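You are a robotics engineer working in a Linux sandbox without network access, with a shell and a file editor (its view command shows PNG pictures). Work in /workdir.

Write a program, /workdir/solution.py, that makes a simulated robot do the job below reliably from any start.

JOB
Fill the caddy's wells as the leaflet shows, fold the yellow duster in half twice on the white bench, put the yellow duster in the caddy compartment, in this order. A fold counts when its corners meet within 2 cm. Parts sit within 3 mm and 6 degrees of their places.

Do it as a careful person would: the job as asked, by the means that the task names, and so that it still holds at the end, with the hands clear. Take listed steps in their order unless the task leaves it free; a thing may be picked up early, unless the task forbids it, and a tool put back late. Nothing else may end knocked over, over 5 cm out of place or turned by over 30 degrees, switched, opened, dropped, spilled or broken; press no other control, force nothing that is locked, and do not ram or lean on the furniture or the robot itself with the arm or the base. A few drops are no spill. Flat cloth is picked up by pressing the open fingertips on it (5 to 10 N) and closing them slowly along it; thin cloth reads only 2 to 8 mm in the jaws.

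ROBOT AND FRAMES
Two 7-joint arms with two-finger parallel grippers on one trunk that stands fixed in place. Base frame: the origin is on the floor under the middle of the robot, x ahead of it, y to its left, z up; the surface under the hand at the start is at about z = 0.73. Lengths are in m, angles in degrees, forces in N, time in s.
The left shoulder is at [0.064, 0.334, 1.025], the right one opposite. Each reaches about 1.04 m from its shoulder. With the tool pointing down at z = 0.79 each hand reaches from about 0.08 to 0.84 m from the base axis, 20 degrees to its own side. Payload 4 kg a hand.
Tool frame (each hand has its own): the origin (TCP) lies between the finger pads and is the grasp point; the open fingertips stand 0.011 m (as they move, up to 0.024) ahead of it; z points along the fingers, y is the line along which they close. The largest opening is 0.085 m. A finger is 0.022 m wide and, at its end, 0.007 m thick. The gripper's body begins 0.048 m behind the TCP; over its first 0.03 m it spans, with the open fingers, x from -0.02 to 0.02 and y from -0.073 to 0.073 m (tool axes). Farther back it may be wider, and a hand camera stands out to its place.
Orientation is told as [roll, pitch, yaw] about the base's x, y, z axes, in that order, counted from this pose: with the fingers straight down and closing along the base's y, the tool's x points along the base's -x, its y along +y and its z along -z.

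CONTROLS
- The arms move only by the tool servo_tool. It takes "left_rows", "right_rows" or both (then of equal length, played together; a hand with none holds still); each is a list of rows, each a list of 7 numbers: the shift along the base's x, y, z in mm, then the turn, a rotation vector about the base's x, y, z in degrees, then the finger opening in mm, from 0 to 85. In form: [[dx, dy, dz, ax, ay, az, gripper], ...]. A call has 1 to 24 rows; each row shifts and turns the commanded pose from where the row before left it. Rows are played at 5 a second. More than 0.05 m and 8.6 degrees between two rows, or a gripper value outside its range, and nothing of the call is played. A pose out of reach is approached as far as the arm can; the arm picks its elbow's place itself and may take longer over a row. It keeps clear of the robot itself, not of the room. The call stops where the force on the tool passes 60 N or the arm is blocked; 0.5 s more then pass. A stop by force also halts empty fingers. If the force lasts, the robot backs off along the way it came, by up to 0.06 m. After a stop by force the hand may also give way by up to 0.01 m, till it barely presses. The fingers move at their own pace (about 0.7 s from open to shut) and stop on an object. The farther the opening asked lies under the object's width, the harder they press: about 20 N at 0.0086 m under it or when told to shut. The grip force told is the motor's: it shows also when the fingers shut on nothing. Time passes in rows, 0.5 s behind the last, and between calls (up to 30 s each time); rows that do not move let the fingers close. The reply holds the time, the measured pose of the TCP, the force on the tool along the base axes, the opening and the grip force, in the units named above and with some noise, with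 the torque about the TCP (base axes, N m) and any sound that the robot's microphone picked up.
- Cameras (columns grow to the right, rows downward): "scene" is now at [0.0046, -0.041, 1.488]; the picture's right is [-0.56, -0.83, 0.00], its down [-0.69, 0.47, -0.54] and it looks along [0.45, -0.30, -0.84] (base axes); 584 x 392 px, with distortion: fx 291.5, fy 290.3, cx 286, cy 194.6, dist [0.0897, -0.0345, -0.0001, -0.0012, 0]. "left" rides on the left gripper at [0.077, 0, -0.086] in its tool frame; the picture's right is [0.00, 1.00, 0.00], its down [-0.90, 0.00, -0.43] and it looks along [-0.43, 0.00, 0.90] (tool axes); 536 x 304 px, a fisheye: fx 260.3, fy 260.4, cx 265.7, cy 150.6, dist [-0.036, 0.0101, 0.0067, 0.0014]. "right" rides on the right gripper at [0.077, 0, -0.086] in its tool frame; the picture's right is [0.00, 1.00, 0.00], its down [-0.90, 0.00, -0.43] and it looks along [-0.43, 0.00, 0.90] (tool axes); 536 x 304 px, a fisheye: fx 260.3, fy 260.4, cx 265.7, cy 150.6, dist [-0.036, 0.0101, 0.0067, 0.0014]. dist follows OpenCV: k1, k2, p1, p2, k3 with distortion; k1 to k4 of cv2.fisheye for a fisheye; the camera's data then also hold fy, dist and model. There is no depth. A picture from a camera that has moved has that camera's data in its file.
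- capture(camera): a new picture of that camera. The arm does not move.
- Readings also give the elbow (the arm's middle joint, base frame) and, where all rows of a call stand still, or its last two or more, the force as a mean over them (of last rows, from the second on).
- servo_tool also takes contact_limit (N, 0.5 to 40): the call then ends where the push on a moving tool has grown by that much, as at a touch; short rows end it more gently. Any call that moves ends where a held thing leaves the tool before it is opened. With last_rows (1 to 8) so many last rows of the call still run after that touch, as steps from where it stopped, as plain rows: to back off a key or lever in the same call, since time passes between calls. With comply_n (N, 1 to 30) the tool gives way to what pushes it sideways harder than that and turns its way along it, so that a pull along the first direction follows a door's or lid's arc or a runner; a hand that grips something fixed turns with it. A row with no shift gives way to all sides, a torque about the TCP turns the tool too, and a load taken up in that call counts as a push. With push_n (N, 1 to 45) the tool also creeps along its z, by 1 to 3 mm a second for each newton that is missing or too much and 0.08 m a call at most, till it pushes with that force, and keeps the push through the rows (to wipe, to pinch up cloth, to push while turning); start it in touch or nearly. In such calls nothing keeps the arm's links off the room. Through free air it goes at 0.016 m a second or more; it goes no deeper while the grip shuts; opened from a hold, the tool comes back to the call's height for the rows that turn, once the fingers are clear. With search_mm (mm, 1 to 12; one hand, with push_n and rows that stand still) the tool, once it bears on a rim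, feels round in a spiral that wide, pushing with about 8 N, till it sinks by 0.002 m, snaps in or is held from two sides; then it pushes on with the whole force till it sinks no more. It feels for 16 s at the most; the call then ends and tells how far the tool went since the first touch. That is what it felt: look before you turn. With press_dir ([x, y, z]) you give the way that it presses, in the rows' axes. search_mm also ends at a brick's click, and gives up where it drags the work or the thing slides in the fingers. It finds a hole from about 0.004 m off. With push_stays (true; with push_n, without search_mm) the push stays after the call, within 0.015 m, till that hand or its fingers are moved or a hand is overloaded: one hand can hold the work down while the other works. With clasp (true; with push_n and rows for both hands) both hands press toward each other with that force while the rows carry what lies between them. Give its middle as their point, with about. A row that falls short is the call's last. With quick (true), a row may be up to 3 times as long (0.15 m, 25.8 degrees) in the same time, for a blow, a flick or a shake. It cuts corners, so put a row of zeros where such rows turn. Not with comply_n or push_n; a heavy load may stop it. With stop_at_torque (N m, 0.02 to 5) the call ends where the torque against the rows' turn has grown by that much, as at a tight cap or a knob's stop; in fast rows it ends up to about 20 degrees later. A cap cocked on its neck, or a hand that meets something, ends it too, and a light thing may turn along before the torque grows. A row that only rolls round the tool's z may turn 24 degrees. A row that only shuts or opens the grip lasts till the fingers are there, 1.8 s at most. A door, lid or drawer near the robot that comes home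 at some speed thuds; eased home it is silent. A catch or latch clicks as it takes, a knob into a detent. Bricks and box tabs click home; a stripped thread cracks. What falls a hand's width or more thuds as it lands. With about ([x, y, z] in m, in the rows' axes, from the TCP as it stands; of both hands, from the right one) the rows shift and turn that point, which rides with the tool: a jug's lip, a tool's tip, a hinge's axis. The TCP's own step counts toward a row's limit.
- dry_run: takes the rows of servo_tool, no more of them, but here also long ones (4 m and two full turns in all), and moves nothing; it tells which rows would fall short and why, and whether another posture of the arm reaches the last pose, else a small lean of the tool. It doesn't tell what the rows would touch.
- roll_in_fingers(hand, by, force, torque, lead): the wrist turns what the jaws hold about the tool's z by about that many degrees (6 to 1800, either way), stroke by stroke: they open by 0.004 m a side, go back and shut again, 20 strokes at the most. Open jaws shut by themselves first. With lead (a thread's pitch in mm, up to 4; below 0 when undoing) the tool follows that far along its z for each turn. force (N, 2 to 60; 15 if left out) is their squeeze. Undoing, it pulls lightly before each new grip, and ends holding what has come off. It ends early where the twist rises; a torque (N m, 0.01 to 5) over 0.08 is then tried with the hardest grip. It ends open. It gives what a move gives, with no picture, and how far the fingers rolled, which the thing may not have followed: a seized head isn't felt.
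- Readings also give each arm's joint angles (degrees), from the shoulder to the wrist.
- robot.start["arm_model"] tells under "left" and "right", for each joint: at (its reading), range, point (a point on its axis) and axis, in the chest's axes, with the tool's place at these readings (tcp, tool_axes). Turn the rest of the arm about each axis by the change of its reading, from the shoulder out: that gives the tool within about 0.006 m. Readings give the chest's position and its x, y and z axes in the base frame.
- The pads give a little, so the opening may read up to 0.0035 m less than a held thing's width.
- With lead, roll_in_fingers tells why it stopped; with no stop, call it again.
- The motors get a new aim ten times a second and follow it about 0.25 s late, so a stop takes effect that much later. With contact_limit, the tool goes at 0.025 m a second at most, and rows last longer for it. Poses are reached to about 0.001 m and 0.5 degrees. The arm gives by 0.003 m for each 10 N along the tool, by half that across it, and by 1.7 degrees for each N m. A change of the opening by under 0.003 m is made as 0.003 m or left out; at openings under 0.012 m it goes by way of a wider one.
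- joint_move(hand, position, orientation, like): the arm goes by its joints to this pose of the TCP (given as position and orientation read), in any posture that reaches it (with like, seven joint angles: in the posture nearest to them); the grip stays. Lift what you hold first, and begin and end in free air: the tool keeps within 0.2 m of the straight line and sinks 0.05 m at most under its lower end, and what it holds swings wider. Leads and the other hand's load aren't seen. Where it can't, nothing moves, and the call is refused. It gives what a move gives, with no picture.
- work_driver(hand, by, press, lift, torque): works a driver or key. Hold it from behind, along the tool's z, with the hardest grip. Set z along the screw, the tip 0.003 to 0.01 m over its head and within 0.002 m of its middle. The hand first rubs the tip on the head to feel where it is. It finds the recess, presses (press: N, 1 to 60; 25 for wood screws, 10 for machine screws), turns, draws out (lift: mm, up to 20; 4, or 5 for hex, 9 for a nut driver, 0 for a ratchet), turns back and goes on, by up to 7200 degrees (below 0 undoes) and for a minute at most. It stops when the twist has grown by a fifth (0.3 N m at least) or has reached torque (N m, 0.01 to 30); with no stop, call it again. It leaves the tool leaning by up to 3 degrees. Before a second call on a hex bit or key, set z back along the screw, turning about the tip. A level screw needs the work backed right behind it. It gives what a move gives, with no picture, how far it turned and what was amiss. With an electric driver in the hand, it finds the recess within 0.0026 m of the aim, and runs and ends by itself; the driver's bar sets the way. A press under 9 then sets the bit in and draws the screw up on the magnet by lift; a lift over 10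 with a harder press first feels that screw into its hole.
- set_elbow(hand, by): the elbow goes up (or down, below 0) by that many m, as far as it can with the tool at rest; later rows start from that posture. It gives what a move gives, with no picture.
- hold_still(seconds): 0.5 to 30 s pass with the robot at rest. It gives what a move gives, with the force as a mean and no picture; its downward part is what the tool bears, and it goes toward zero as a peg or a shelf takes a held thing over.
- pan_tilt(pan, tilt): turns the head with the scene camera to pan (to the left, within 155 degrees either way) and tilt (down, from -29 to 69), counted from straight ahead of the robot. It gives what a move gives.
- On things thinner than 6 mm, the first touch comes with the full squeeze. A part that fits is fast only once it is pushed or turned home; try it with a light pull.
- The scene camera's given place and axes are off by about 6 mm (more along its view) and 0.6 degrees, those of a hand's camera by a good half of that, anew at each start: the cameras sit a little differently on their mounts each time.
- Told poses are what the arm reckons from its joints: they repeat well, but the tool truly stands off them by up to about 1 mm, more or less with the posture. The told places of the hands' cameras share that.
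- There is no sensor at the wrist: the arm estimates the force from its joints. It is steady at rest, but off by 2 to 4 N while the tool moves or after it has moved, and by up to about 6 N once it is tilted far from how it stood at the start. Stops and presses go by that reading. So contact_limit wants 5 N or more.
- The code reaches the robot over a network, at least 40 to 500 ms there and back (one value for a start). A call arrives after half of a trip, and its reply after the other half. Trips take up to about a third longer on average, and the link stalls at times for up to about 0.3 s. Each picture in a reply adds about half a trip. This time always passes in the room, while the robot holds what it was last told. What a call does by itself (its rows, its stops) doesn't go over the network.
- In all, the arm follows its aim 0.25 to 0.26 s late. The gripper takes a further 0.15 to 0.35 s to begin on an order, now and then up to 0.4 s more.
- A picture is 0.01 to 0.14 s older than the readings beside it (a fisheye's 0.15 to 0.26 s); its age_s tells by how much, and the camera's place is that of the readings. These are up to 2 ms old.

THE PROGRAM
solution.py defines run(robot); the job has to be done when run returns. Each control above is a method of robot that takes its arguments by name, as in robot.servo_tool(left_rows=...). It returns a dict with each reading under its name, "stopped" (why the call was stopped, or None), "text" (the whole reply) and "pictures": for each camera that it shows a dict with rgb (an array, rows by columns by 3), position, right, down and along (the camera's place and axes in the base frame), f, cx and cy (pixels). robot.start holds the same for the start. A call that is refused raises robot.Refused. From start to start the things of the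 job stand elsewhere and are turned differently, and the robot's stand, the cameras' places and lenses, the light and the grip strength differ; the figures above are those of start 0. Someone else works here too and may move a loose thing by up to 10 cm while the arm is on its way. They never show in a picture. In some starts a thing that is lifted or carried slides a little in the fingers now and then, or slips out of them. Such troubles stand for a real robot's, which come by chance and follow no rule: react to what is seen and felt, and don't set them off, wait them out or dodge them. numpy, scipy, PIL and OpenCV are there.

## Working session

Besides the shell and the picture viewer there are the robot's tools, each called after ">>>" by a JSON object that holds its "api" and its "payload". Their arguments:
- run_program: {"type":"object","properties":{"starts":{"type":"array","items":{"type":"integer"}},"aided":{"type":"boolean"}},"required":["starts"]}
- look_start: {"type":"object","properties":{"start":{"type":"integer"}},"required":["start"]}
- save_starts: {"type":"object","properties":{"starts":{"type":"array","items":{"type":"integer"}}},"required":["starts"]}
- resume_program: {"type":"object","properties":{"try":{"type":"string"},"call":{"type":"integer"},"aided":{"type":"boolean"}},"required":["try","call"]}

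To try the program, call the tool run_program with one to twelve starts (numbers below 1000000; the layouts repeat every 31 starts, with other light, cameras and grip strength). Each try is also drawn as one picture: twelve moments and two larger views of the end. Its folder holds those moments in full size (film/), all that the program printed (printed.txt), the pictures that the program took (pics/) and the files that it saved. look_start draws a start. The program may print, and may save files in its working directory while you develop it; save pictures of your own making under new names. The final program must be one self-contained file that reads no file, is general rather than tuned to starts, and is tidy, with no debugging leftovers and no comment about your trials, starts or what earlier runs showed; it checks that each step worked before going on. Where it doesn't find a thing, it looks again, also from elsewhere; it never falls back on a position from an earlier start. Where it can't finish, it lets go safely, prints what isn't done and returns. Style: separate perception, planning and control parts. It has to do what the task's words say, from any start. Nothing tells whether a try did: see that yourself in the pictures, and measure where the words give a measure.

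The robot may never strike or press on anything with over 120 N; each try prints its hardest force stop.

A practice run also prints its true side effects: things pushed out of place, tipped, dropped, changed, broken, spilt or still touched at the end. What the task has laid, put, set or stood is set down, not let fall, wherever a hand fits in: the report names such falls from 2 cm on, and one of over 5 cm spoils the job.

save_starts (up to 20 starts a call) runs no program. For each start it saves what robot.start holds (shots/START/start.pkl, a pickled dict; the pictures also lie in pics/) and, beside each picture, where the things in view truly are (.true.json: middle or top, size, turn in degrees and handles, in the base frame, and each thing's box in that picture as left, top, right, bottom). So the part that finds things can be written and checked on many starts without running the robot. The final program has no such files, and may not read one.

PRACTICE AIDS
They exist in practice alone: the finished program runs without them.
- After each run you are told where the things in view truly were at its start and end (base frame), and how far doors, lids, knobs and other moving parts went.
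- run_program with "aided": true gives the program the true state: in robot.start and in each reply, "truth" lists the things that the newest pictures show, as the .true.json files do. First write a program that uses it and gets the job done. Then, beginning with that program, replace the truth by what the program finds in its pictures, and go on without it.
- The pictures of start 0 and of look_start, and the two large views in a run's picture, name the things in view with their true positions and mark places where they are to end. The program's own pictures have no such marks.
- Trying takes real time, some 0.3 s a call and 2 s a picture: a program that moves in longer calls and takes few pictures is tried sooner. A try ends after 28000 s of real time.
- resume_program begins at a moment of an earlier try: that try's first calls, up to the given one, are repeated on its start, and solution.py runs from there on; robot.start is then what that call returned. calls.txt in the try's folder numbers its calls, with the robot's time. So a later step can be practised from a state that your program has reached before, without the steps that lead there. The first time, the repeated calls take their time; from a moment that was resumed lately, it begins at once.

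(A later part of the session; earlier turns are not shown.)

```bash
cd /workdir && cat src/50_scene.py src/57_duster.py src/70_route.py
```

```text
# --------------------------------------------------------------------------------------
# Perception: bench, leaflet and caddy
# --------------------------------------------------------------------------------------

ROBOT = upright(0.0, 0.0, 0.0, 0.0)


def bench_rim():
    """The bench's left, near and right edges."""
    a, b, c, d = rectangle((-BENCH_DEPTH / 2, BENCH_DEPTH / 2 - 0.08), (-BENCH_WIDTH / 2, BENCH_WIDTH / 2))
    return joined([segment(c, d, 50), segment(d, a, 70), segment(a, b, 50)])


def refine_bench(views, bench, reaches=(5, 3, 2)):
    def model(v):
        return [placed_outline(view, upright(v[0], v[1], BENCH_TOP, v[2]), bench_rim(), (-1, -1, -1)) for view in views]

    x, y, yaw = fit_outlines(model, [*bench.p[:2], heading(bench.R[:, 0])], (0.01, 0.01, 0.03), reaches).values
    return upright(x, y, BENCH_TOP, yaw)


def find_bench(views):
    grid = Grid(ROBOT, (-0.2, 1.4), (-1.1, 1.1), 0.008)
    whiteness = grid.paint(views, [np.clip(view.colour.min(axis=2), 0.4, 0.9) for view in views], BENCH_TOP, 0.5)
    marks = contrast_marks(bench_rim(), 0.016)
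    score, middle, yaw = grid.best({yaw: grid.match(whiteness, *marks, yaw) for yaw in np.radians(np.arange(-90, 91, 2))})
    return refine_bench(views, upright(*middle[:2], BENCH_TOP, yaw)) if score > 0.12 else None


def caddy_outlines(view, caddy, empty):
    """The caddy's top edges, with the rims of the wells that are empty."""
    hollows = [circle(WELLS[k].centre, WELLS[k].radius, 40) for k in empty] + [polygon(rectangle(*COMPARTMENT), 15)]
    return [placed_outline(view, caddy, joined(hollows), WOOD), placed_outline(view, caddy, polygon(rectangle(*CADDY_TOP_FACE), 20))]


def refine_caddy(views, caddy, empty, reaches=(6, 3, 2, 2)):
    def model(v):
        return [line for view in views for line in caddy_outlines(view, upright(v[0], v[1], CADDY_TOP, v[2]), empty)]

    fit = fit_outlines(model, [*caddy.p[:2], heading(caddy.R[:, 0])], (0.005, 0.005, 0.03), reaches)
    return upright(*fit.values[:2], CADDY_TOP, fit.values[2]), fit


def calibrate(views, caddy, empty):
    """The caddy's pose and the camera's place on its mount, from views with the hand turned different ways."""
    def model(v):
        return [line for view in views for line in caddy_outlines(view.mounted(v[4:]), upright(*v[:4]), empty)]

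    fit = fit_outlines(model, [*caddy.p[:2], CADDY_TOP, heading(caddy.R[:, 0])] + [0.0] * 6,
                       [0.004, 0.004, 0.0004, 0.02] + [0.003] * 3 + [0.006] * 3, (8, 6, 4, 3, 2, 2))
    return upright(*fit.values[:2], CADDY_TOP, fit.values[3]), fit


def find_caddy(views, bench, before=None):
    """The wooden square on the bench, turned so that its dark wells lie at its back, or much as it was before."""
    grid = Grid(bench, (-0.45, 0.35), (-0.5, 0.5), 0.004)
    wood = grid.paint(views, [likeness(view.colour, WOOD) for view in views], CADDY_TOP)
    squares = [polygon(rectangle((-half, half), (-half, half)), 30)[0] for half in (0.03, 0.07, 0.113, 0.13, 0.15)]
    weights = np.repeat([0.25, 0.25, 0.5, -0.5, -0.25], 120) / 120
    score, middle, yaw = grid.best({yaw: grid.match(wood, np.concatenate(squares), weights, yaw)
                                    for yaw in np.radians(np.arange(0, 90, 3))})
    if score < 0.25:
        return None
    yaws = yaw + np.arange(4) * np.pi / 2
    if before is not None:
        return upright(*middle[:2], CADDY_TOP, max(yaws, key=lambda yaw: along(yaw) @ before.R[:, 0]))
    grid = Grid(upright(*middle, yaw), (-0.14, 0.14), (-0.14, 0.14), 0.002)
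    darkness = -grid.paint(views, [np.clip(view.colour[..., 0], 0.45, 0.85) for view in views], CADDY_TOP, 0.7)
    marks = contrast_marks(joined(circle(well.centre, well.radius - 0.002, 24) for well in WELLS), 0.006)
    near = length(grid.local) < 0.015
    _, middle, yaw = grid.best({yaw: grid.match(darkness, *marks, yaw) * near for yaw in yaws})
    return upright(*middle[:2], CADDY_TOP, yaw)


def caddy_box(caddy):
    return place(caddy, joined(polygon(rectangle(*CADDY_TOP_FACE, z), 8) for z in (0.0, BOARD_TOP - CADDY_TOP))[0])


def find_board(views, bench, caddy):
    """The bluish board that the caddy stands on."""
    views = [view.without([caddy_box(caddy)]) for view in views]
    grid = Grid(Pose(caddy.p, bench.R), (-0.36, 0.36), (-0.33, 0.33), 0.004)
    blueness = [np.clip((view.colour[..., 2] / (view.colour[..., 0] + 0.02) - 1.07) / 0.05, -1, 1) for view in views]
    layer = grid.paint(views, blueness, BOARD_TOP)
    marks = lattice(*(np.arange(low + 0.002, high, 0.004) for low, high in BOARD), 0.0).reshape(-1, 3)
    _, middle, yaw = grid.best({yaw: grid.match(layer, marks, np.ones(len(marks)), yaw) - 1e6 * (length(grid.local) > 0.16)
                                for yaw in heading(bench.R[:, 0]) + np.radians(np.arange(-16, 17, 2))})

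    def model(v):
        return [placed_outline(view, upright(v[0], v[1], BOARD_TOP, v[2]), polygon(rectangle(*BOARD), 40), WHITE) for view in views]

    x, y, yaw = fit_outlines(model, [*middle[:2], yaw], (0.004, 0.004, 0.02), (6, 4, 3)).values
    return upright(x, y, BOARD_TOP, yaw)


def on_leaflet(left, up):
    """Points of the leaflet's face in its frame, whose origin is the middle of its foot."""
    left, up = np.broadcast_arrays(left, up)
    return np.stack([up * np.sin(LEAFLET_LEAN), left, up * np.cos(LEAFLET_LEAN)], axis=-1)


def plan_rim():
    corners = rectangle((-0.5, 0.5), (-0.5, 0.5)) * PLAN_SIDE
    return polygon(on_leaflet(PLAN_CENTRE[0] + corners[:, 1], PLAN_CENTRE[1] + corners[:, 0]), 12)


def refine_leaflet(views, leaflet):
    def model(v):
        return [placed_outline(view, upright(v[0], v[1], BENCH_TOP, v[2]), plan_rim(), WHITE) for view in views]

    x, y, yaw = fit_outlines(model, [*leaflet.p[:2], heading(leaflet.R[:, 0])], (0.01, 0.01, 0.01), (8, 5, 3, 2)).values
    return upright(x, y, BENCH_TOP, yaw)


def find_leaflet(views, bench):
    """The leaflet, by the brown square on it that shows the filled caddy from above."""
    spots = place(bench, lattice(np.arange(-0.02, 0.2, 0.006), np.arange(-0.15, 0.2, 0.006), 0.0))
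    ring = polygon(rectangle((-1, 1), (-1, 1)), 5)[0] * PLAN_SIDE / 2
    total = np.zeros(spots.shape[:2])
    for view in views:
        brown = likeness(view.colour, PLAN_BROWN, 0.15)
        for scale, weight in ((0.4, 0.5), (0.85, 0.5), (1.2, -1.0)):
            marks = on_leaflet(PLAN_CENTRE[0] + scale * ring[:, 1], PLAN_CENTRE[1] + scale * ring[:, 0]) @ bench.R.T
            values, shown = view.sample(brown, spots[:, :, None] + marks)
            total += weight * (values * shown).mean(axis=2)
    if total.max() < 0.3:
        return None
    return refine_leaflet(views, Pose(spots[np.unravel_index(np.argmax(total), total.shape)], bench.R))


def read_plan(views, leaflet):
    """The parts in the order of the wells, from their tops in the leaflet's view from above; None if unclear."""
    spots = np.array([circle(well.centre, well.radius / 3, 8)[0] for well in WELLS]) * PLAN_SIDE / CADDY_SIDE
    points = place(leaflet, on_leaflet(PLAN_CENTRE[0] + spots[..., 1], PLAN_CENTRE[1] + spots[..., 0]))
    seen = [view.sample(view.colour, points) for view in sorted(views, key=lambda view: length(view.camera.p - points[2, 0]))]
    seen = [np.median(colours, axis=1) for colours, shown in seen if shown.all()][:3]
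    if not seen:
        return None
    tops = tint([colour_of(part, height_of(part)) for part in PARTS])
    unlike = length((tint(np.mean(seen, axis=0))[:, None] - tops) * [0.3, 1.0, 1.0])
    misfit = np.array([[radius_of(part, 0.01) > well.radius for part in PARTS] for well in WELLS])
    wells, order = optimize.linear_sum_assignment(unlike + 10 * misfit)
    return [PARTS[k] for k in order] if unlike[wells, order].max() < 0.6 else None
# --------------------------------------------------------------------------------------
# Perception: the duster
# --------------------------------------------------------------------------------------

OFF_YELLOW = (-0.4, -0.25, 1.0)
# The duster's outline at one stage of folding: its depth and width, how far a corner may be out of true,
# and the heights of its right, far, left and near sides.
Stage = namedtuple("Stage", "depth width slack heights")
FLAT = Stage(DUSTER_SIDE, DUSTER_SIDE, 0.0007, (0.001, 0.001, 0.001, 0.001))
HALVED = Stage(0.118, DUSTER_SIDE, 0.006, (0.003, 0.006, 0.003, 0.002))
QUARTERED = Stage(0.120, 0.125, 0.006, (0.009, 0.008, 0.004, 0.003))
# corners: near right, far right, far left, near left; share: how much of the sides lies on edges;
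# stray: the area by which the yellow differs from the outline, as a share of the outline's.
Sheet = namedtuple("Sheet", "corners share stray")


def yellowness(view):
    return np.clip(likeness(view.colour, YELLOW, 0.9) * 3 - 0.25, 0, 1)


def frame_of(corners):
    """The frame in the middle of four corners, on the bench."""
    left = corners[2] + corners[3] - corners[0] - corners[1]
    return upright(*corners.mean(axis=0)[:2], BENCH_TOP, heading(left) - np.pi / 2)


def sides_of(corners, stage):
    """Each side as a curve, leaving out its very ends."""
    ends = zip(corners, np.roll(corners, -1, axis=0), stage.heights)
    return [segment(level(a + 0.04 * (b - a), BENCH_TOP + z), level(b + 0.04 * (a - b), BENCH_TOP + z), 24) for a, b, z in ends]


def open_views(views, scene):
    """The views without the caddy and what stands in it."""
    return [view.without([caddy_box(scene.caddy), *scene.bodies()]) for view in views]


def find_duster(views, scene, stage):
    """The duster's outline on the bench, or None if there is nothing like it."""
    views = open_views(views, scene)
    grid = Grid(scene.bench, (-0.34, 0.3), (-0.4, 0.4), 0.003)
    yellow = grid.paint(views, [yellowness(view) for view in views], BENCH_TOP + 0.003, 0.5)
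    half = np.array([stage.depth, stage.width]) / 2
    marks = lattice(*(np.arange(-size + 0.002, size, 0.004) for size in half), 0.0).reshape(-1, 3)
    score, middle, yaw = grid.best({yaw: grid.match(yellow, marks, np.full(len(marks), 1 / len(marks)), yaw)
                                    for yaw in heading(scene.bench.R[:, 0]) + np.radians(np.arange(-44, 45, 2))})
    if score < 0.6:
        return None

    def corners(v):
        return place(upright(v[0], v[1], BENCH_TOP, v[2]), rectangle(*np.outer(half, [-1, 1])) + level(v[3:].reshape(4, 2)))

    def model(v):
        return [Outline(view, *side, OFF_YELLOW) for view in views for side in sides_of(corners(v), stage)]

    fit = fit_outlines(model, [*middle[:2], yaw] + [0.0] * 8, [0.006, 0.006, 0.04] + [stage.slack] * 8, (12, 8, 5, 4))
    outline = np.column_stack(grid.cells(corners(fit.values)))[:, ::-1].astype(np.int32)
    inside = cv2.fillConvexPoly(np.zeros(grid.shape, np.uint8), outline, 1)
    near = cv2.dilate(inside, np.ones((61, 61), np.uint8)) > cv2.dilate(inside, np.ones((5, 5), np.uint8))
    stray = np.sum(near & (yellow > 0.75)) + np.sum((cv2.erode(inside, np.ones((5, 5), np.uint8)) > 0) & (yellow < 0.25))
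    return Sheet(corners(fit.values), share_found(fit), stray / inside.sum())


def yellow_reach(view, starts, direction, most):
    """How far the yellow reaches from these points on the bench along a direction; nan if the view doesn't show it."""
    steps = np.arange(0, most, 0.0005)
    yellow, shown = view.sample(yellowness(view), starts[:, None] + steps[:, None] * direction)
    last = np.argmax(np.cumsum((yellow - 0.5) * shown, axis=1), axis=1)
    clear = [steps[k] for k, row in zip(last, shown) if 4 <= k < len(steps) - 5 and row[k - 4:k + 5].all()]
    return np.median(clear) if len(clear) > 1 else np.nan


def flanks(view, anchor, inward):
    """How far the duster reaches to either side of a pinch on its middle line."""
    starts = anchor + np.outer(np.linspace(0.0, 0.03, 7), inward)
    return np.array([0.06 + yellow_reach(view, starts + 0.06 * side, side, 0.09) for side in np.outer([1, -1], np.cross(inward, UP))])


def left_end_shift(view, corners):
    """How far the left end of the halved duster has moved from these corners."""
    _, far, left, near = sides_of(corners, HALVED)
    points, tangents = joined([(far[0][-5:], far[1][-5:]), left, (near[0][:5], near[1][:5])])
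    fit = fit_outlines(lambda v: [Outline(view, points + level(v), tangents, OFF_YELLOW)], (0.0, 0.0), (0.01, 0.01), (25, 12, 6, 4))
    return level(fit.values) if share_found(fit) > 0.25 else np.zeros(3)
# --------------------------------------------------------------------------------------
# Planning: free space and routes
# --------------------------------------------------------------------------------------

ROW_SHIFT, ROW_TURN = 0.04, np.radians(8)
TRAVEL_MARGIN = 0.012


class Terrain:
    """How high everything on and around the bench stands, with a margin beside and over each thing."""

    def __init__(self, scene, margin, headroom, without=None):
        self.grid = Grid(scene.bench, (-0.5, 0.35), (-0.5, 0.5), 0.002)
        self.margin = margin
        self.height = scene.ground(self.grid.points, margin) + headroom
        x, y, _ = np.moveaxis(local_to(scene.leaflet, self.grid.points), -1, 0)
        slope = BENCH_TOP + (x + margin + 0.004) / np.tan(LEAFLET_LEAN)
        self._raise((y < LEAFLET_WIDTH / 2 + margin + 0.004), np.minimum(slope, BENCH_TOP + LEAFLET_HEIGHT))
        self._raise(self.grid.local[..., 0] > BENCH_DEPTH / 2 - 0.02 - margin, 3.0)
        for part, pose in scene.parts.items():
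            if part is not without:
                self._add_part(part, pose)
        if scene.missing():
            self._raise(True, CADDY_FLOOR + max(map(height_of, PARTS)) + headroom)

    def _raise(self, where, height):
        self.height = np.maximum(self.height, np.where(where, height, 0.0))

    def _add_part(self, part, pose):
        points = place(pose, part_skin(part, 0.0015))
        tops = np.zeros(self.grid.shape, np.float32)
        np.maximum.at(tops, self.grid.cells(points), points[:, 2] + self.margin)
        size = 2 * max(round(self.margin / self.grid.cell), 1) + 1
        self._raise(True, cv2.dilate(tops, cv2.getStructuringElement(cv2.MORPH_ELLIPSE, (size, size))))

    def lift(self, pose, skin):
        """How far these points of a tool at this pose must rise to be clear; below 0 if they are."""
        points = place(pose, skin)
        return float(np.max(self.height[self.grid.cells(points)] - points[:, 2]))


def turning(hand, start, goal, joint):
    """The tool's axes from share 0 to share 1 of a move, the way round that spares the last joint."""
    (swing, twist), (end_swing, end_twist) = swing_and_twist(start.R), swing_and_twist(goal.R)
    roll = joint + wrap(wrist_roll(hand, start) - joint)
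    bearing = wrap(heading(shoulder_to_wrist(hand, goal)) - heading(shoulder_to_wrist(hand, start)))
    by = wrist_roll(hand, goal) - roll + bearing
    if abs(wrap(by)) < 0.4:
        by = wrap(by)
    return (lambda share: turn(swing + (end_swing - swing) * share) @ tool_frame(along(twist + by * share)),
            np.hypot(length(end_swing - swing), by))


def in_rows(poses, step=ROW_SHIFT):
    """The way through these nearby poses, after the first, cut into rows."""
    rows = []
    for a, b in zip(poses, poses[1:]):
        by = turn_vector(b.R @ a.R.T)
        count = int(max(length(b.p - a.p) / step, length(by) / ROW_TURN) / 1.04) + 1
        rows += [Pose(a.p + (b.p - a.p) * share, turn(by * share) @ a.R) for share in np.arange(1, count + 1) / count]
    return rows


def route(terrain, hand, start, goal, skin, joint):
    """Up, across and down from start to goal, as low and as directly as the terrain allows."""
    axes, angle = turning(hand, start, goal, joint)
    inward = -terrain.grid.frame.R[:, 0]
    aside = np.cross(UP, unit(level(goal.p - start.p) + 1e-6))
    middle = (start.p + goal.p) / 2
    options = []
    for via in [middle, middle + 0.07 * aside, middle - 0.07 * aside, middle + 0.2 * inward,
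                start.p + 0.12 * inward, goal.p + 0.12 * inward, start.p + 0.25 * inward, goal.p + 0.25 * inward]:
        marks = np.cumsum([0.0, length(via - start.p) + 1e-6, length(goal.p - via) + 1e-6])
        count = int(max(marks[2] / ROW_SHIFT, angle / ROW_TURN)) + 1
        shares = np.linspace(0, 1, 2 * count + 1)
        points = np.column_stack([np.interp(shares * marks[2], marks, xs) for xs in zip(start.p, via, goal.p)])
        poses = [leaned_into_reach(hand, point, axes(share)) for point, share in zip(points, shares)]
        lifts = ndimage.maximum_filter1d([max(terrain.lift(pose, skin), 0.0) for pose in poses], 5)
        options.append((0.01 * count + 0.2 * marks[2] + 4 * lifts.max(), lifts[::2], poses[::2]))
        if lifts.max() <= max(lifts[0], lifts[-1]) < 0.1:
            break
    _, lifts, poses = min(options, key=lambda option: option[0])
    if lifts.max() > 0.35:
        return None
    across = [leaned_into_reach(hand, pose.p + UP * lift, pose.R) for pose, lift in zip(poses, lifts)]
    rise = [start] + [moved(start, UP * lifts[0])] * (2 if lifts[0] > 0.002 else 0)
    fall = [moved(goal, UP * lifts[-1])] * (2 if lifts[-1] > 0.002 else 0) + [goal]
    return in_rows(rise + across[1:-1] + fall)


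def parking(hand, bench):
    """A pose out to the hand's own side, well away from the wall behind the bench."""
    side = 1 if hand == "left" else -1
    for bearing in np.radians(np.arange(70, -30, -10)) * side:
        point = level(SHOULDER[hand] + 0.33 * along(bearing), 1.0)
        if local_to(bench, point)[0] < 0.06:
            break
    return Pose(point, tool_frame(along(bearing - side * 1.4)))
```

```bash
cd /workdir && cat src/80_rig.py src/82_bench.py; cat exp/dbg.py exp/p1.py
```

```text
# --------------------------------------------------------------------------------------
# Control: the arms and their cameras
# --------------------------------------------------------------------------------------

MOST_ROWS = 24
DOWN = [0.0, 0.0, -1.0]


class Setback(Exception):
    """A step did not work; the message tells which."""


class Rig:
    """Both arms, with what they read and what they were last told."""

    def __init__(self, robot):
        self.robot = robot
        self._read(robot.start)
        self.aim = dict(self.pose)
        self.opening = {hand: min(self.width(hand), WIDE_OPEN) for hand in HANDS}
        self.mount = {hand: np.zeros(6) for hand in HANDS}
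        self.at_rest = True

    def _read(self, reply):
        self.reply = reply
        self.pose = {hand: Pose(np.array(reply[hand + "_position"]),
                                Rotation.from_euler("xyz", reply[hand + "_orientation"], degrees=True).as_matrix()
                                * [-1.0, 1.0, -1.0]) for hand in HANDS}

    def width(self, hand):
        return self.reply[hand + "_gripper_width"]

    def force(self, hand):
        return np.array(self.reply[hand + "_ft_force"])

    def last_joint(self, hand):
        return np.radians(self.reply[hand + "_joint angles"][6]) * (-1 if hand == "left" else 1)

    def wait(self, seconds=0.5):
        self._read(self.robot.hold_still(seconds=seconds))

    def turn_head(self, pan, tilt):
        self._read(self.robot.pan_tilt(pan=pan, tilt=tilt))
        self.wait()

    def rest(self):
        """Waits until neither the arms nor the fingers move."""
        for _ in range(6):
            if self.at_rest:
                break
            before = {hand: (self.pose[hand], self.width(hand)) for hand in HANDS}
            self.wait()
            self.at_rest = all(length(self.pose[hand].p - pose.p) < 0.0008 and abs(self.width(hand) - width) < 0.0005
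                               and length(turn_vector(self.pose[hand].R @ pose.R.T)) < 0.006
                               for hand, (pose, width) in before.items())

    def settle(self, *hands):
        """In free air: takes the poses reached as the ones to go on from."""
        self.rest()
        self.aim.update({hand: self.pose[hand] for hand in hands})

    def view_of(self, camera, picture):
        if camera not in HANDS:
            return View(picture)
        return View(picture, self.pose[camera], self.width(camera), self.mount[camera])

    def look(self, camera):
        self.rest()
        return self.view_of(camera, self.robot.capture(camera=camera)["pictures"][camera])

    def _rows(self, hand, track):
        lasts = [self.aim[hand]] + [pose for pose, _ in track]
        return [np.r_[(pose.p - last.p) * 1000, np.degrees(turn_vector(pose.R @ last.R.T)), opening * 1000].tolist()
                for last, (pose, opening) in zip(lasts, track)]

    def _astray(self, hands):
        return any(length(self.pose[hand].p - self.aim[hand].p) > 0.009
                   or length(turn_vector(self.pose[hand].R @ self.aim[hand].R.T)) > 0.08 for hand in hands)

    def play(self, tracks, **options):
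        """Plays lists of (pose, opening) by hand, and tells why they were stopped, if they were."""
        for first in range(0, max(map(len, tracks.values())), MOST_ROWS):
            piece = {hand: (track + track[-1:] * MOST_ROWS * 4)[first:min(first + MOST_ROWS, max(map(len, tracks.values())))]
                     for hand, track in tracks.items()}
            self._read(self.robot.servo_tool(**{hand + "_rows": self._rows(hand, piece[hand]) for hand in piece}, **options))
            self.at_rest = False
            for hand in piece:
                self.aim[hand], self.opening[hand] = piece[hand][-1]
            stopped = self.reply["stopped"]
            if not stopped and "push_n" not in options and self._astray(tracks):
                self.rest()
                stopped = "the arm fell short" if self._astray(tracks) else None
            if stopped:
                self.aim.update({hand: self.pose[hand] for hand in tracks})
                return stopped
        return None

    def follow(self, ways, opening=None, **options):
        """Plays lists of poses by hand, with one more row at the end for the arm to catch up."""
        return self.play({hand: [(pose, self.opening[hand] if opening is None else opening) for pose in way + way[-1:]]
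                          for hand, way in ways.items()}, **options)

    def move(self, goals, step=ROW_SHIFT, opening=None, **options):
        """Straight to nearby poses."""
        return self.follow({hand: in_rows([self.aim[hand], goal], step) for hand, goal in goals.items()}, opening, **options)

    def shift(self, hands, by, step=ROW_SHIFT, **options):
        return self.move({hand: moved(self.aim[hand], by) for hand in hands}, step, **options)

    def grip(self, hands, opening, rows=2, **options):
        return self.play({hand: [(self.aim[hand], opening)] * rows for hand in hands}, **options)

    def press(self, hands, force, rows=2, **options):
        """Creeps straight down until the tools push with this force, and goes on from where they end."""
        self.play({hand: [(self.aim[hand], self.opening[hand])] * rows for hand in hands}, push_n=force, press_dir=DOWN, **options)
        self.aim.update({hand: self.pose[hand] for hand in hands})

    def corrected(self, hand, goal):
        """The aim for a nearby pose, allowing for what the arm at rest now misses its aim by."""
        aim, pose = self.aim[hand], self.pose[hand]
        return Pose(goal.p + aim.p - pose.p, goal.R @ pose.R.T @ aim.R)

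    def would_reach(self, ways):
        """Whether the robot expects to follow these lists of poses from where it stands."""
        count = max(map(len, ways.values()))
        picks = np.unique(np.linspace(0, count - 1, MOST_ROWS).round().astype(int))
        rows = {hand + "_rows": self._rows(hand, [(way[min(k, len(way) - 1)], self.opening[hand]) for k in picks])
                for hand, way in ways.items()}
        return not any("would fall short" in key for key in self.robot.dry_run(**rows))
# --------------------------------------------------------------------------------------
# Control: getting about the bench and looking at it
# --------------------------------------------------------------------------------------

LOOK_HEIGHT = 0.92
SURVEY = ((0.02, 0.02), (0.02, 0.17), (0.12, 0.31), (0.0, 0.32), (-0.13, 0.32))
WIDER_SURVEY = ((-0.2, 0.15), (-0.15, 0.0), (-0.17, -0.2), (0.0, -0.2), (-0.05, 0.15), (0.2, 0.32), (-0.2, 0.32))


class Bench:
    """The robot at the bench: what it knows of the scene, and the moves that keep clear of it."""

    def __init__(self, robot):
        self.rig = Rig(robot)
        self.scene = None
        self.calibrated, self.parked = set(), set()
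        self.hand = None

    def find_scene(self):
        """Finds the bench, the caddy and the leaflet, turning the head if the first pictures don't show them."""
        views = [self.rig.view_of(camera, picture) for camera, picture in self.rig.robot.start["pictures"].items()]
        for pan, tilt in ((0, 55), (40, 55), (-40, 55), (20, 68), (-20, 68), (None, None)):
            bench = find_bench(views)
            things = bench and (find_caddy(views, bench), find_leaflet(views, bench))
            if things and None not in things:
                self.scene = Scene(bench, *things)
                return
            if pan is not None:
                self.rig.turn_head(pan, tilt)
                views.append(self.rig.look("scene"))
        raise Setback("the bench, the caddy and the leaflet were not all found")

    def way(self, hand, start, goal, joint, load=None):
        """Rows from start to goal. `load` is a held part with its pose in the tool frame."""
        skin = hand_skin(round(self.rig.opening[hand], 3) if load is None else opening_for(load[0], 0.0))
        if load is not None:
            skin = np.vstack([skin, place(load[1], part_skin(load[0], 0.008))])
        return route(Terrain(self.scene, TRAVEL_MARGIN, TRAVEL_MARGIN, load and load[0]), hand, start, goal, skin, joint)

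    def travel(self, hand, goal, opening=None, load=None):
        rig = self.rig
        if opening is not None and abs(opening - rig.opening[hand]) > 0.001:
            rig.grip([hand], opening)
        rows = self.way(hand, rig.aim[hand], goal, rig.last_joint(hand), load)
        self.parked.discard(hand)
        stopped = "no free way" if rows is None else rig.follow({hand: rows})
        if stopped:
            raise Setback(f"the {hand} hand did not get there: {stopped}")

    def park(self, hand):
        if hand not in self.parked:
            self.travel(hand, parking(hand, self.scene.bench))
            self.parked.add(hand)

    def use(self, hand):
        """Makes room for a hand, and the first time finds how its camera sits."""
        self.park(OTHER[hand])
        self.hand = hand
        if hand not in self.calibrated:
            self.calibrate(hand)

    def calibrate(self, hand):
        rig, scene = self.rig, self.scene
        point = level(place(scene.caddy, [0.06, 0.0, 0.0]), 0.87)
        rolls = np.radians([135, 45, -45, -135]) * (1 if wrist_roll(hand, rig.aim[hand]) > 0 else -1)
        views = []
        for roll in rolls:
            side = along(heading(point - SHOULDER[hand]) + roll)
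            self.travel(hand, leaned_into_reach(hand, point, tool_frame(side)), WIDE_OPEN)
            views.append(rig.look(hand).without(scene.bodies()))
        caddy, fit = calibrate(views, scene.caddy, scene.empty_wells())
        if share_found(fit) < 0.5:
            caddy, fit = calibrate(views, find_caddy(views, scene.bench) or caddy, scene.empty_wells())
        if share_found(fit) < 0.5:
            raise Setback("the caddy was not found from close by")
        scene.move_caddy(caddy)
        rig.mount[hand] = fit.values[4:]
        self.calibrated.add(hand)
        return [view.mounted(rig.mount[hand]) for view in views]

    def follow_caddy(self, view):
        """Brings the caddy's pose up to date from a hand's view, with the head's help if it has been moved.

        Tells how far it stood from where it was last seen.
        """
        scene, before = self.scene, self.scene.caddy
        caddy, fit = refine_caddy([view.without(scene.bodies())], before, scene.empty_wells())
        if share_found(fit) < 0.5:
            scene.move_caddy(find_caddy([view, self.rig.look("scene")], scene.bench, before) or before)
            caddy, fit = refine_caddy([view.without(scene.bodies())], scene.caddy, scene.empty_wells(), (12, 8, 5, 3, 2, 2))
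        scene.move_caddy(caddy if share_found(fit) >= 0.5 else before)
        if share_found(fit) < 0.5:
            raise Setback("the caddy was not found")
        return length(place(caddy, rectangle(*CADDY_TOP_FACE)) - place(before, rectangle(*CADDY_TOP_FACE))).max()

    def look_over(self, point, height=LOOK_HEIGHT):
        """A view from over a point, with the camera to the left or the right if that can be."""
        hand, now = self.hand, self.rig.aim[self.hand]
        terrain = Terrain(self.scene, TRAVEL_MARGIN, TRAVEL_MARGIN)

        def cost(pose):
            roll = wrist_roll(hand, pose)
            return (abs(roll - wrist_roll(hand, now)) * 0.3 + 10 * (abs(roll) > ROLL_LIMIT) + 4 * length(swing_and_twist(pose.R)[0])
                    + 30 * max(terrain.lift(pose, hand_skin(WIDE_OPEN)), 0) + abs(pose.R[:, 0] @ self.scene.bench.R[:, 0]))

        pose = min((leaned_into_reach(hand, level(point, height), tool_frame(along(angle))) for angle in HEADINGS[::2]), key=cost)
        lift = max(terrain.lift(pose, hand_skin(WIDE_OPEN)), 0)
        if lift < 0.15:
            self.travel(hand, leaned_into_reach(hand, pose.p + UP * lift, pose.R), WIDE_OPEN)
        return self.rig.look(hand)

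    def nearer_hand(self, point):
        return min(HANDS, key=lambda hand: abs(length(level(point - SHOULDER[hand])) - 0.4))

    def survey(self):
        """Looks the bench over, and tells the order of the parts that the leaflet shows."""
        scene = self.scene
        self.hand = self.nearer_hand(place(scene.bench, [0.0, 0.12, 0.0]))
        self.park(OTHER[self.hand])
        views = self.calibrate(self.hand)
        order = None
        for back, side in ((0.04, 0.0), (0.07, 0.06), (0.07, -0.06), (0.12, 0.0)):
            views.append(self.look_over(place(scene.leaflet, [-back, PLAN_CENTRE[0] + side, 0.0]), 0.91))
            scene.leaflet = find_leaflet(views, scene.bench) or scene.leaflet
            order = read_plan(views, scene.leaflet)
            if order:
                break
        else:
            raise Setback("the leaflet could not be read")
        views += [self.look_over(place(scene.bench, [*stop, 0.0])) for stop in SURVEY]
        scene.bench = refine_bench(views, scene.bench)
        scene.board = find_board(views, scene.bench, scene.caddy)
        self.search(views)
        return order

    def search(self, views, first=()):
        """Looks for the parts whose places aren't known, from these points first and then all over the bench."""
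        scene = self.scene
        stops = [*first, *(place(scene.bench, [*stop, 0.0]) for stop in (SURVEY if len(first) else ()) + WIDER_SURVEY)]
        while True:
            if len(views) > 1:
                find_parts(views, scene, scene.missing())
            if not scene.missing():
                return
            if not stops:
                raise Setback("not found: " + ", ".join(part.name for part in scene.missing()))
            views.append(self.look_over(stops.pop(0)))

    def look_again(self, part):
        """Forgets where a part was, and looks for it, first round that place."""
        last = self.scene.parts.pop(part).p
        ahead, left = self.scene.bench.R.T[:2]
        self.search([], [last + 0.05 * left, last - 0.05 * left, last - 0.06 * ahead])
import os as _os, pickle as _pk, time as _time, traceback as _tb
START=int(_os.getcwd().split('start')[-1].split('_')[0]) if 'start' in _os.getcwd() else 0
_LOG=open('log.txt','w'); _RIG=[None]; TRUTH={}
def log(*a):
    with np.printoptions(precision=4,suppress=True,linewidth=220): print('%6.1f'%(_RIG[0].reply['time'] if _RIG[0] else 0),*a,file=_LOG,flush=True)
class _Spy:
    def __init__(s,r): s._r=r; s.n=0; s.last=r.start; s._t(r.start)
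    def _t(s,o): TRUTH.update({t['name']:t for t in o.get('truth',[])})
    def __getattr__(s,k):
        f=getattr(s._r,k)
        if k in('start','Refused'): return f
        def call(**a):
            s.n+=1; o=f(**a); s.last=o; s._t(o)
            if o.get('stopped'): log('STOP',s.n,k,o['stopped'][:110])
            if k=='dry_run' and any('would fall short' in x for x in o): log('DRY',s.n,o['text'][:260].replace('\n',' '))
            if 'sound' in o['text'].lower() or 'thud' in o['text'].lower(): log('SOUND',s.n,[l for l in o['text'].split('\n') if 'sound' in l.lower() or 'thud' in l.lower()])
            return o
        return call
_init=Rig.__init__
def _init2(s,r): _init(s,r); _RIG[0]=s
Rig.__init__=_init2
_view=Rig.view_of
def _view2(s,camera,picture):
    v=_view(s,camera,picture); v.tag='%03d_%s'%(s.robot.n,camera)
    import inspect
    _pk.dump(dict(pic={k:x for k,x in picture.items()},tool=None if v.tool is None else tuple(v.tool),opening=v.opening,mount=s.mount.get(camera),truth=s.robot.last.get('truth'),time=s.reply['time'],
                  by=[f.function for f in inspect.stack()[1:6]]),open('v_'+v.tag+'.pkl','wb'))
    return v
Rig.view_of=_view2
_play=Rig.play
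def _play2(s,tracks,**o):
    r=_play(s,tracks,**o)
    if r and 'fell short' in r: log('SHORT',s.robot.n,[(h,s.pose[h].p,tracks[h][-1][0].p,np.round(s.reply[h+'_joint angles'])) for h in tracks],s.reply['text'][:200].replace('\n',' '))
    return r
Rig.play=_play2
_run=globals().get('run')
def run(robot):
    try: (globals().get('run2') or _run)(_Spy(robot))
    except Exception: log('EXC',_tb.format_exc()[-700:].replace('\n',' | '))
    log('END cpu',round(_time.process_time()))
_sb=Setback.__init__
def _sb2(s,*a): _sb(s,*a); log('SETBACK',*a)
Setback.__init__=_sb2
_rng=np.random.default_rng(START)
def OFF(tool):
    if START not in (0,3,9): return np.zeros(3)
    v=along(_rng.uniform(0,6.28))*0.0026; log('OFF',v@tool_frame(tool.R[:,0])*1000); return v
def run2(robot):
    B=Bench(robot); B.find_scene(); order=B.survey(); S=B.scene
    def err(p): t=TRUTH.get(p.name); return t and float(round(length(middle_of(p,S.parts[p])-t['centre'])*1000,1))
    log('SURVEY',[p.name[0] for p in order],[err(p) for p in PARTS],B.rig.mount[B.hand]*1000)
    F=Filler(B); _c=F.carry_out
    def co(t): log('MOVE',t.part.name,t.well,t.hand,round(t.cost,1),round(np.degrees(np.arcsin(t.pick.R[2,0]))),np.round(B.rig.reply[t.hand+'_joint angles'])); _c(t)
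    F.carry_out=co
    for p in order: F.fill(p)
    log('DONE')
```

```bash
cd /workdir && cat src/85_fill.py
```

```text
# --------------------------------------------------------------------------------------
# Control: filling the wells
# --------------------------------------------------------------------------------------

TOUCH = 6.0
SIGHT_HEIGHT = 0.022


class Filler:
    """Moves the parts, one transfer at a time. `hold` is the pose in the tool frame of the part in the fingers."""

    def __init__(self, bench):
        self.bench, self.rig, self.scene = bench, bench.rig, bench.scene
        self.part = self.hand = self.hold = None

    def fill(self, part):
        """Puts a part in the next well."""
        for _ in range(12):
            transfer = self.choose(part)
            self.part, self.hand = transfer.part, transfer.hand
            try:
                self.carry_out(transfer)
            except Setback as setback:
                print(f"{transfer.part.name}: {setback}")
                self.get_rid()
                self.bench.look_again(transfer.part)
                if length(self.scene.parts[part].p - self.scene.seat(len(self.scene.filled)).p) < 0.006:
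                    self.confirm(part, self.bench.look_over(self.scene.parts[part].p, 0.86))
            if part in self.scene.filled:
                return
        raise Setback(f"the {part.name} would not go into its well")

    def choose(self, part):
        """The cheapest next transfer that the robot expects to be able to follow."""
        rig, bench = self.rig, self.bench
        rolls = {hand: wrist_roll(hand, rig.aim[hand]) for hand in HANDS}
        hand_costs = {hand: 1.0 * (hand != bench.hand) + 0.5 * (hand not in bench.calibrated) for hand in HANDS}
        for transfer in next_transfers(self.scene, part, rolls, hand_costs)[:8]:
            hand = transfer.hand
            bench.use(hand)
            there = bench.way(hand, rig.aim[hand], transfer.pick, rig.last_joint(hand))
            onward = bench.way(hand, transfer.pick, transfer.put, wrist_roll(hand, transfer.pick))
            if there and onward and rig.would_reach({hand: there}) and rig.would_reach({hand: there + onward}):
                return transfer
        raise Setback(f"there is no way to take the {part.name}")

    def carry_out(self, transfer):
        if not self.take(transfer.pick):
            return
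        if transfer.well is None:
            self.set_down(transfer.put)
        else:
            self.insert(transfer.put, transfer.well)
        self.let_go()
        if transfer.well is None:
            self.check_put()
        elif not self.confirm(self.part, self.rig.look(self.hand)):
            raise Setback("it does not sit in its well")

    def over(self, tool):
        """The tool raised so that its fingertips are clear of the part."""
        top = place(self.scene.parts[self.part], part_skin(self.part, 0.008))[:, 2].max()
        lowest = place(tool, hand_skin(opening_for(self.part, FINGER_PLAY)))[:, 2].min()
        return moved(tool, UP * (top + 0.012 - lowest))

    def take(self, pick):
        """Grips the part and lifts it, unless it stands a little otherwise than was planned for."""
        rig, scene, part, hand = self.rig, self.scene, self.part, self.hand
        planned = scene.parts[part]
        self.bench.travel(hand, self.over(pick), opening_for(part, FINGER_PLAY))
        pose, score = check_part([rig.look(hand)], scene, part, planned)
        log('TAKE',part.name,round(score,2),(pose.p-planned.p)*1000)
        if score < SURE * 0.8:
            raise Setback("it is not where it was seen")
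        scene.parts[part] = pose = settled(scene, part, pose)
        shift = level(middle_of(part, pose) - middle_of(part, planned))
        if length(shift) > 0.004 or pose.R[:, 2] @ planned.R[:, 2] < np.cos(np.radians(7)):
            return False
        aim = rig.corrected(hand, moved(pick, shift))
        rig.move({hand: self.over(aim)})
        if rig.move({hand: aim}, 0.005, contact_limit=TOUCH + 1):
            if rig.pose[hand].p[2] > pick.p[2] + 0.002:
                raise Setback("the fingers met something on the way down")
            rig.shift([hand], UP * 0.003)
        rig.grip([hand], 0.0, 1)
        rig.rest()
        self.hold = hold_of(rig.pose[hand], pose)
        self.check_grip()
        rig.shift([hand], UP * 0.012, 0.006)
        self.check_grip()
        return True

    def holds(self):
        return self.hold is not None and -0.008 < self.rig.width(self.hand) - 2 * radius_of(self.part) < 0.002

    def check_grip(self):
        if not self.holds():
            raise Setback("it is not in the fingers")

    def carry_to(self, tool):
        """Takes the part to a pose of the tool and looks how it lies in the fingers and where the caddy is.

        Tells whether both are about as they were thought to be.
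        """
        rig, scene, part, hand, before = self.rig, self.scene, self.part, self.hand, self.hold
        self.bench.travel(hand, tool, load=(part, before))
        self.check_grip()
        view = rig.look(hand)
        hold, share = find_held(view.without(scene.bodies(without=[part])), part, before)
        if share < 0.28:
            raise Setback("it could not be made out in the fingers")
        self.hold, scene.parts[part] = hold, compose(view.tool, hold)
        astray = self.bench.follow_caddy(view) if view.camera.R[2, 2] < -0.6 else 0.0
        log('SIGHT',round(share,2),(hold.p-before.p)*1000,round(hold_tilt(hold)-hold_tilt(before),1),round(astray*1000,1),rig.width(hand))
        return astray < 0.005 and length(hold.p - before.p) < 0.006 and abs(hold_tilt(hold) - hold_tilt(before)) < 7

    def new_put(self, puts):
        roll = wrist_roll(self.hand, self.rig.aim[self.hand])
        cost, put = best_put(Clearance(self.scene, self.part), puts, self.hand, self.hold, roll)
        if not np.isfinite(cost):
            raise Setback("it can't be set down as it lies in the fingers")
        return put

    def set_down(self, put):
        """Lowers the part in the compartment until that bears it."""
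        rig, scene, part, hand = self.rig, self.scene, self.part, self.hand
        lying = is_lying(scene.parts[part])
        for _ in range(3):
            if self.carry_to(moved(put, UP * SIGHT_HEIGHT)):
                break
            put = self.new_put(into_compartment(scene, part, lying))
        self.lower(SIGHT_HEIGHT + 0.01)
        self.check_grip()
        scene.parts[part] = compose(rig.pose[hand], self.hold)

    def lower(self, most):
        """Down until something bears the hand, and back till it barely presses."""
        if self.rig.shift([self.hand], -UP * most, 0.0025, contact_limit=TOUCH):
            self.rig.shift([self.hand], UP * 0.001)

    def insert(self, put, well):
        """Sights the part on its well and lowers it; where it lands on the rim, it is felt into the well."""
        rig, scene, part, hand = self.rig, self.scene, self.part, self.hand

        def at(height):
            return tool_for(self.hold, moved(scene.seat(well), UP * (WELL_DEPTH + height)), swing_and_twist(put.R)[1])

        def depth():
            return CADDY_TOP - compose(rig.pose[hand], self.hold).p[2]

        for _ in range(5):
            if not self.carry_to(at(SIGHT_HEIGHT)):
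                put = self.new_put(into_well(scene, well))
                continue
            rig.move({hand: moved(rig.corrected(hand, at(0.005)), OFF(at(0)))}, 0.01)
            rig.shift([hand], -UP * (WELL_DEPTH + 0.01), 0.0025, contact_limit=TOUCH + 1)
            log('DOWN',(compose(rig.pose[hand], self.hold).p-scene.seat(well).p)@tool_frame(at(0).R[:,0])*1000,rig.force(hand))
            for feeling in ({}, {"search_mm": 2.5}):
                if depth() < WELL_DEPTH - 0.003 and (depth() < WELL_DEPTH / 2 or not feeling):
                    rig.press([hand], 8, rows=8, **feeling)
                    log('FELT',feeling,(compose(rig.pose[hand], self.hold).p-scene.seat(well).p)@tool_frame(at(0).R[:,0])*1000,rig.force(hand))
            self.check_grip()
            if depth() >= WELL_DEPTH / 2:
                rig.shift([hand], UP * 0.001)
                scene.parts[part] = scene.seat(well)
                return
            rig.shift([hand], UP * (max(depth(), 0.0) + 0.008), 0.004)
        raise Setback("it would not go into its well")

    def let_go(self):
        """Opens the fingers and raises them clear of the part."""
        rig, hand = self.rig, self.hand
        if rig.opening[hand] == 0.0:
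            rig.grip([hand], opening_for(self.part, RELEASE_PLAY), 1)
        self.hold = None
        rig.settle(hand)
        rig.move({hand: leaned_into_reach(hand, rig.aim[hand].p + UP * 0.065, rig.aim[hand].R)}, 0.015)

    def get_rid(self):
        """Frees the hand: what it holds is set down in the compartment, or failing that right under it."""
        if self.holds():
            try:
                self.set_down(self.new_put(into_compartment(self.scene, self.part, False)))
            except Setback:
                self.lower(0.15 if self.holds() else 0.0)
        self.let_go()

    def check_put(self):
        """Sees that the part is where it was put in the compartment."""
        scene, part = self.scene, self.part
        views = [self.rig.look(self.hand), self.bench.look_over(middle_of(part, scene.parts[part]))]
        pose, score = check_part(views, scene, part, scene.parts[part])
        log('PUT',part.name,round(score,2),(pose.p-scene.parts[part].p)*1000)
        if score < SURE * 0.8:
            raise Setback("it is not where it was put")
        scene.parts[part] = settled(scene, part, pose)

    def confirm(self, part, view):
        """Counts the part as done if the view shows it seated in the next well."""
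        scene, well = self.scene, len(self.scene.filled)
        self.bench.follow_caddy(view)
        if is_seated([view], scene, part, well):
            scene.filled.append(part)
            scene.parts[part] = scene.seat(well)
        return part in scene.filled
```

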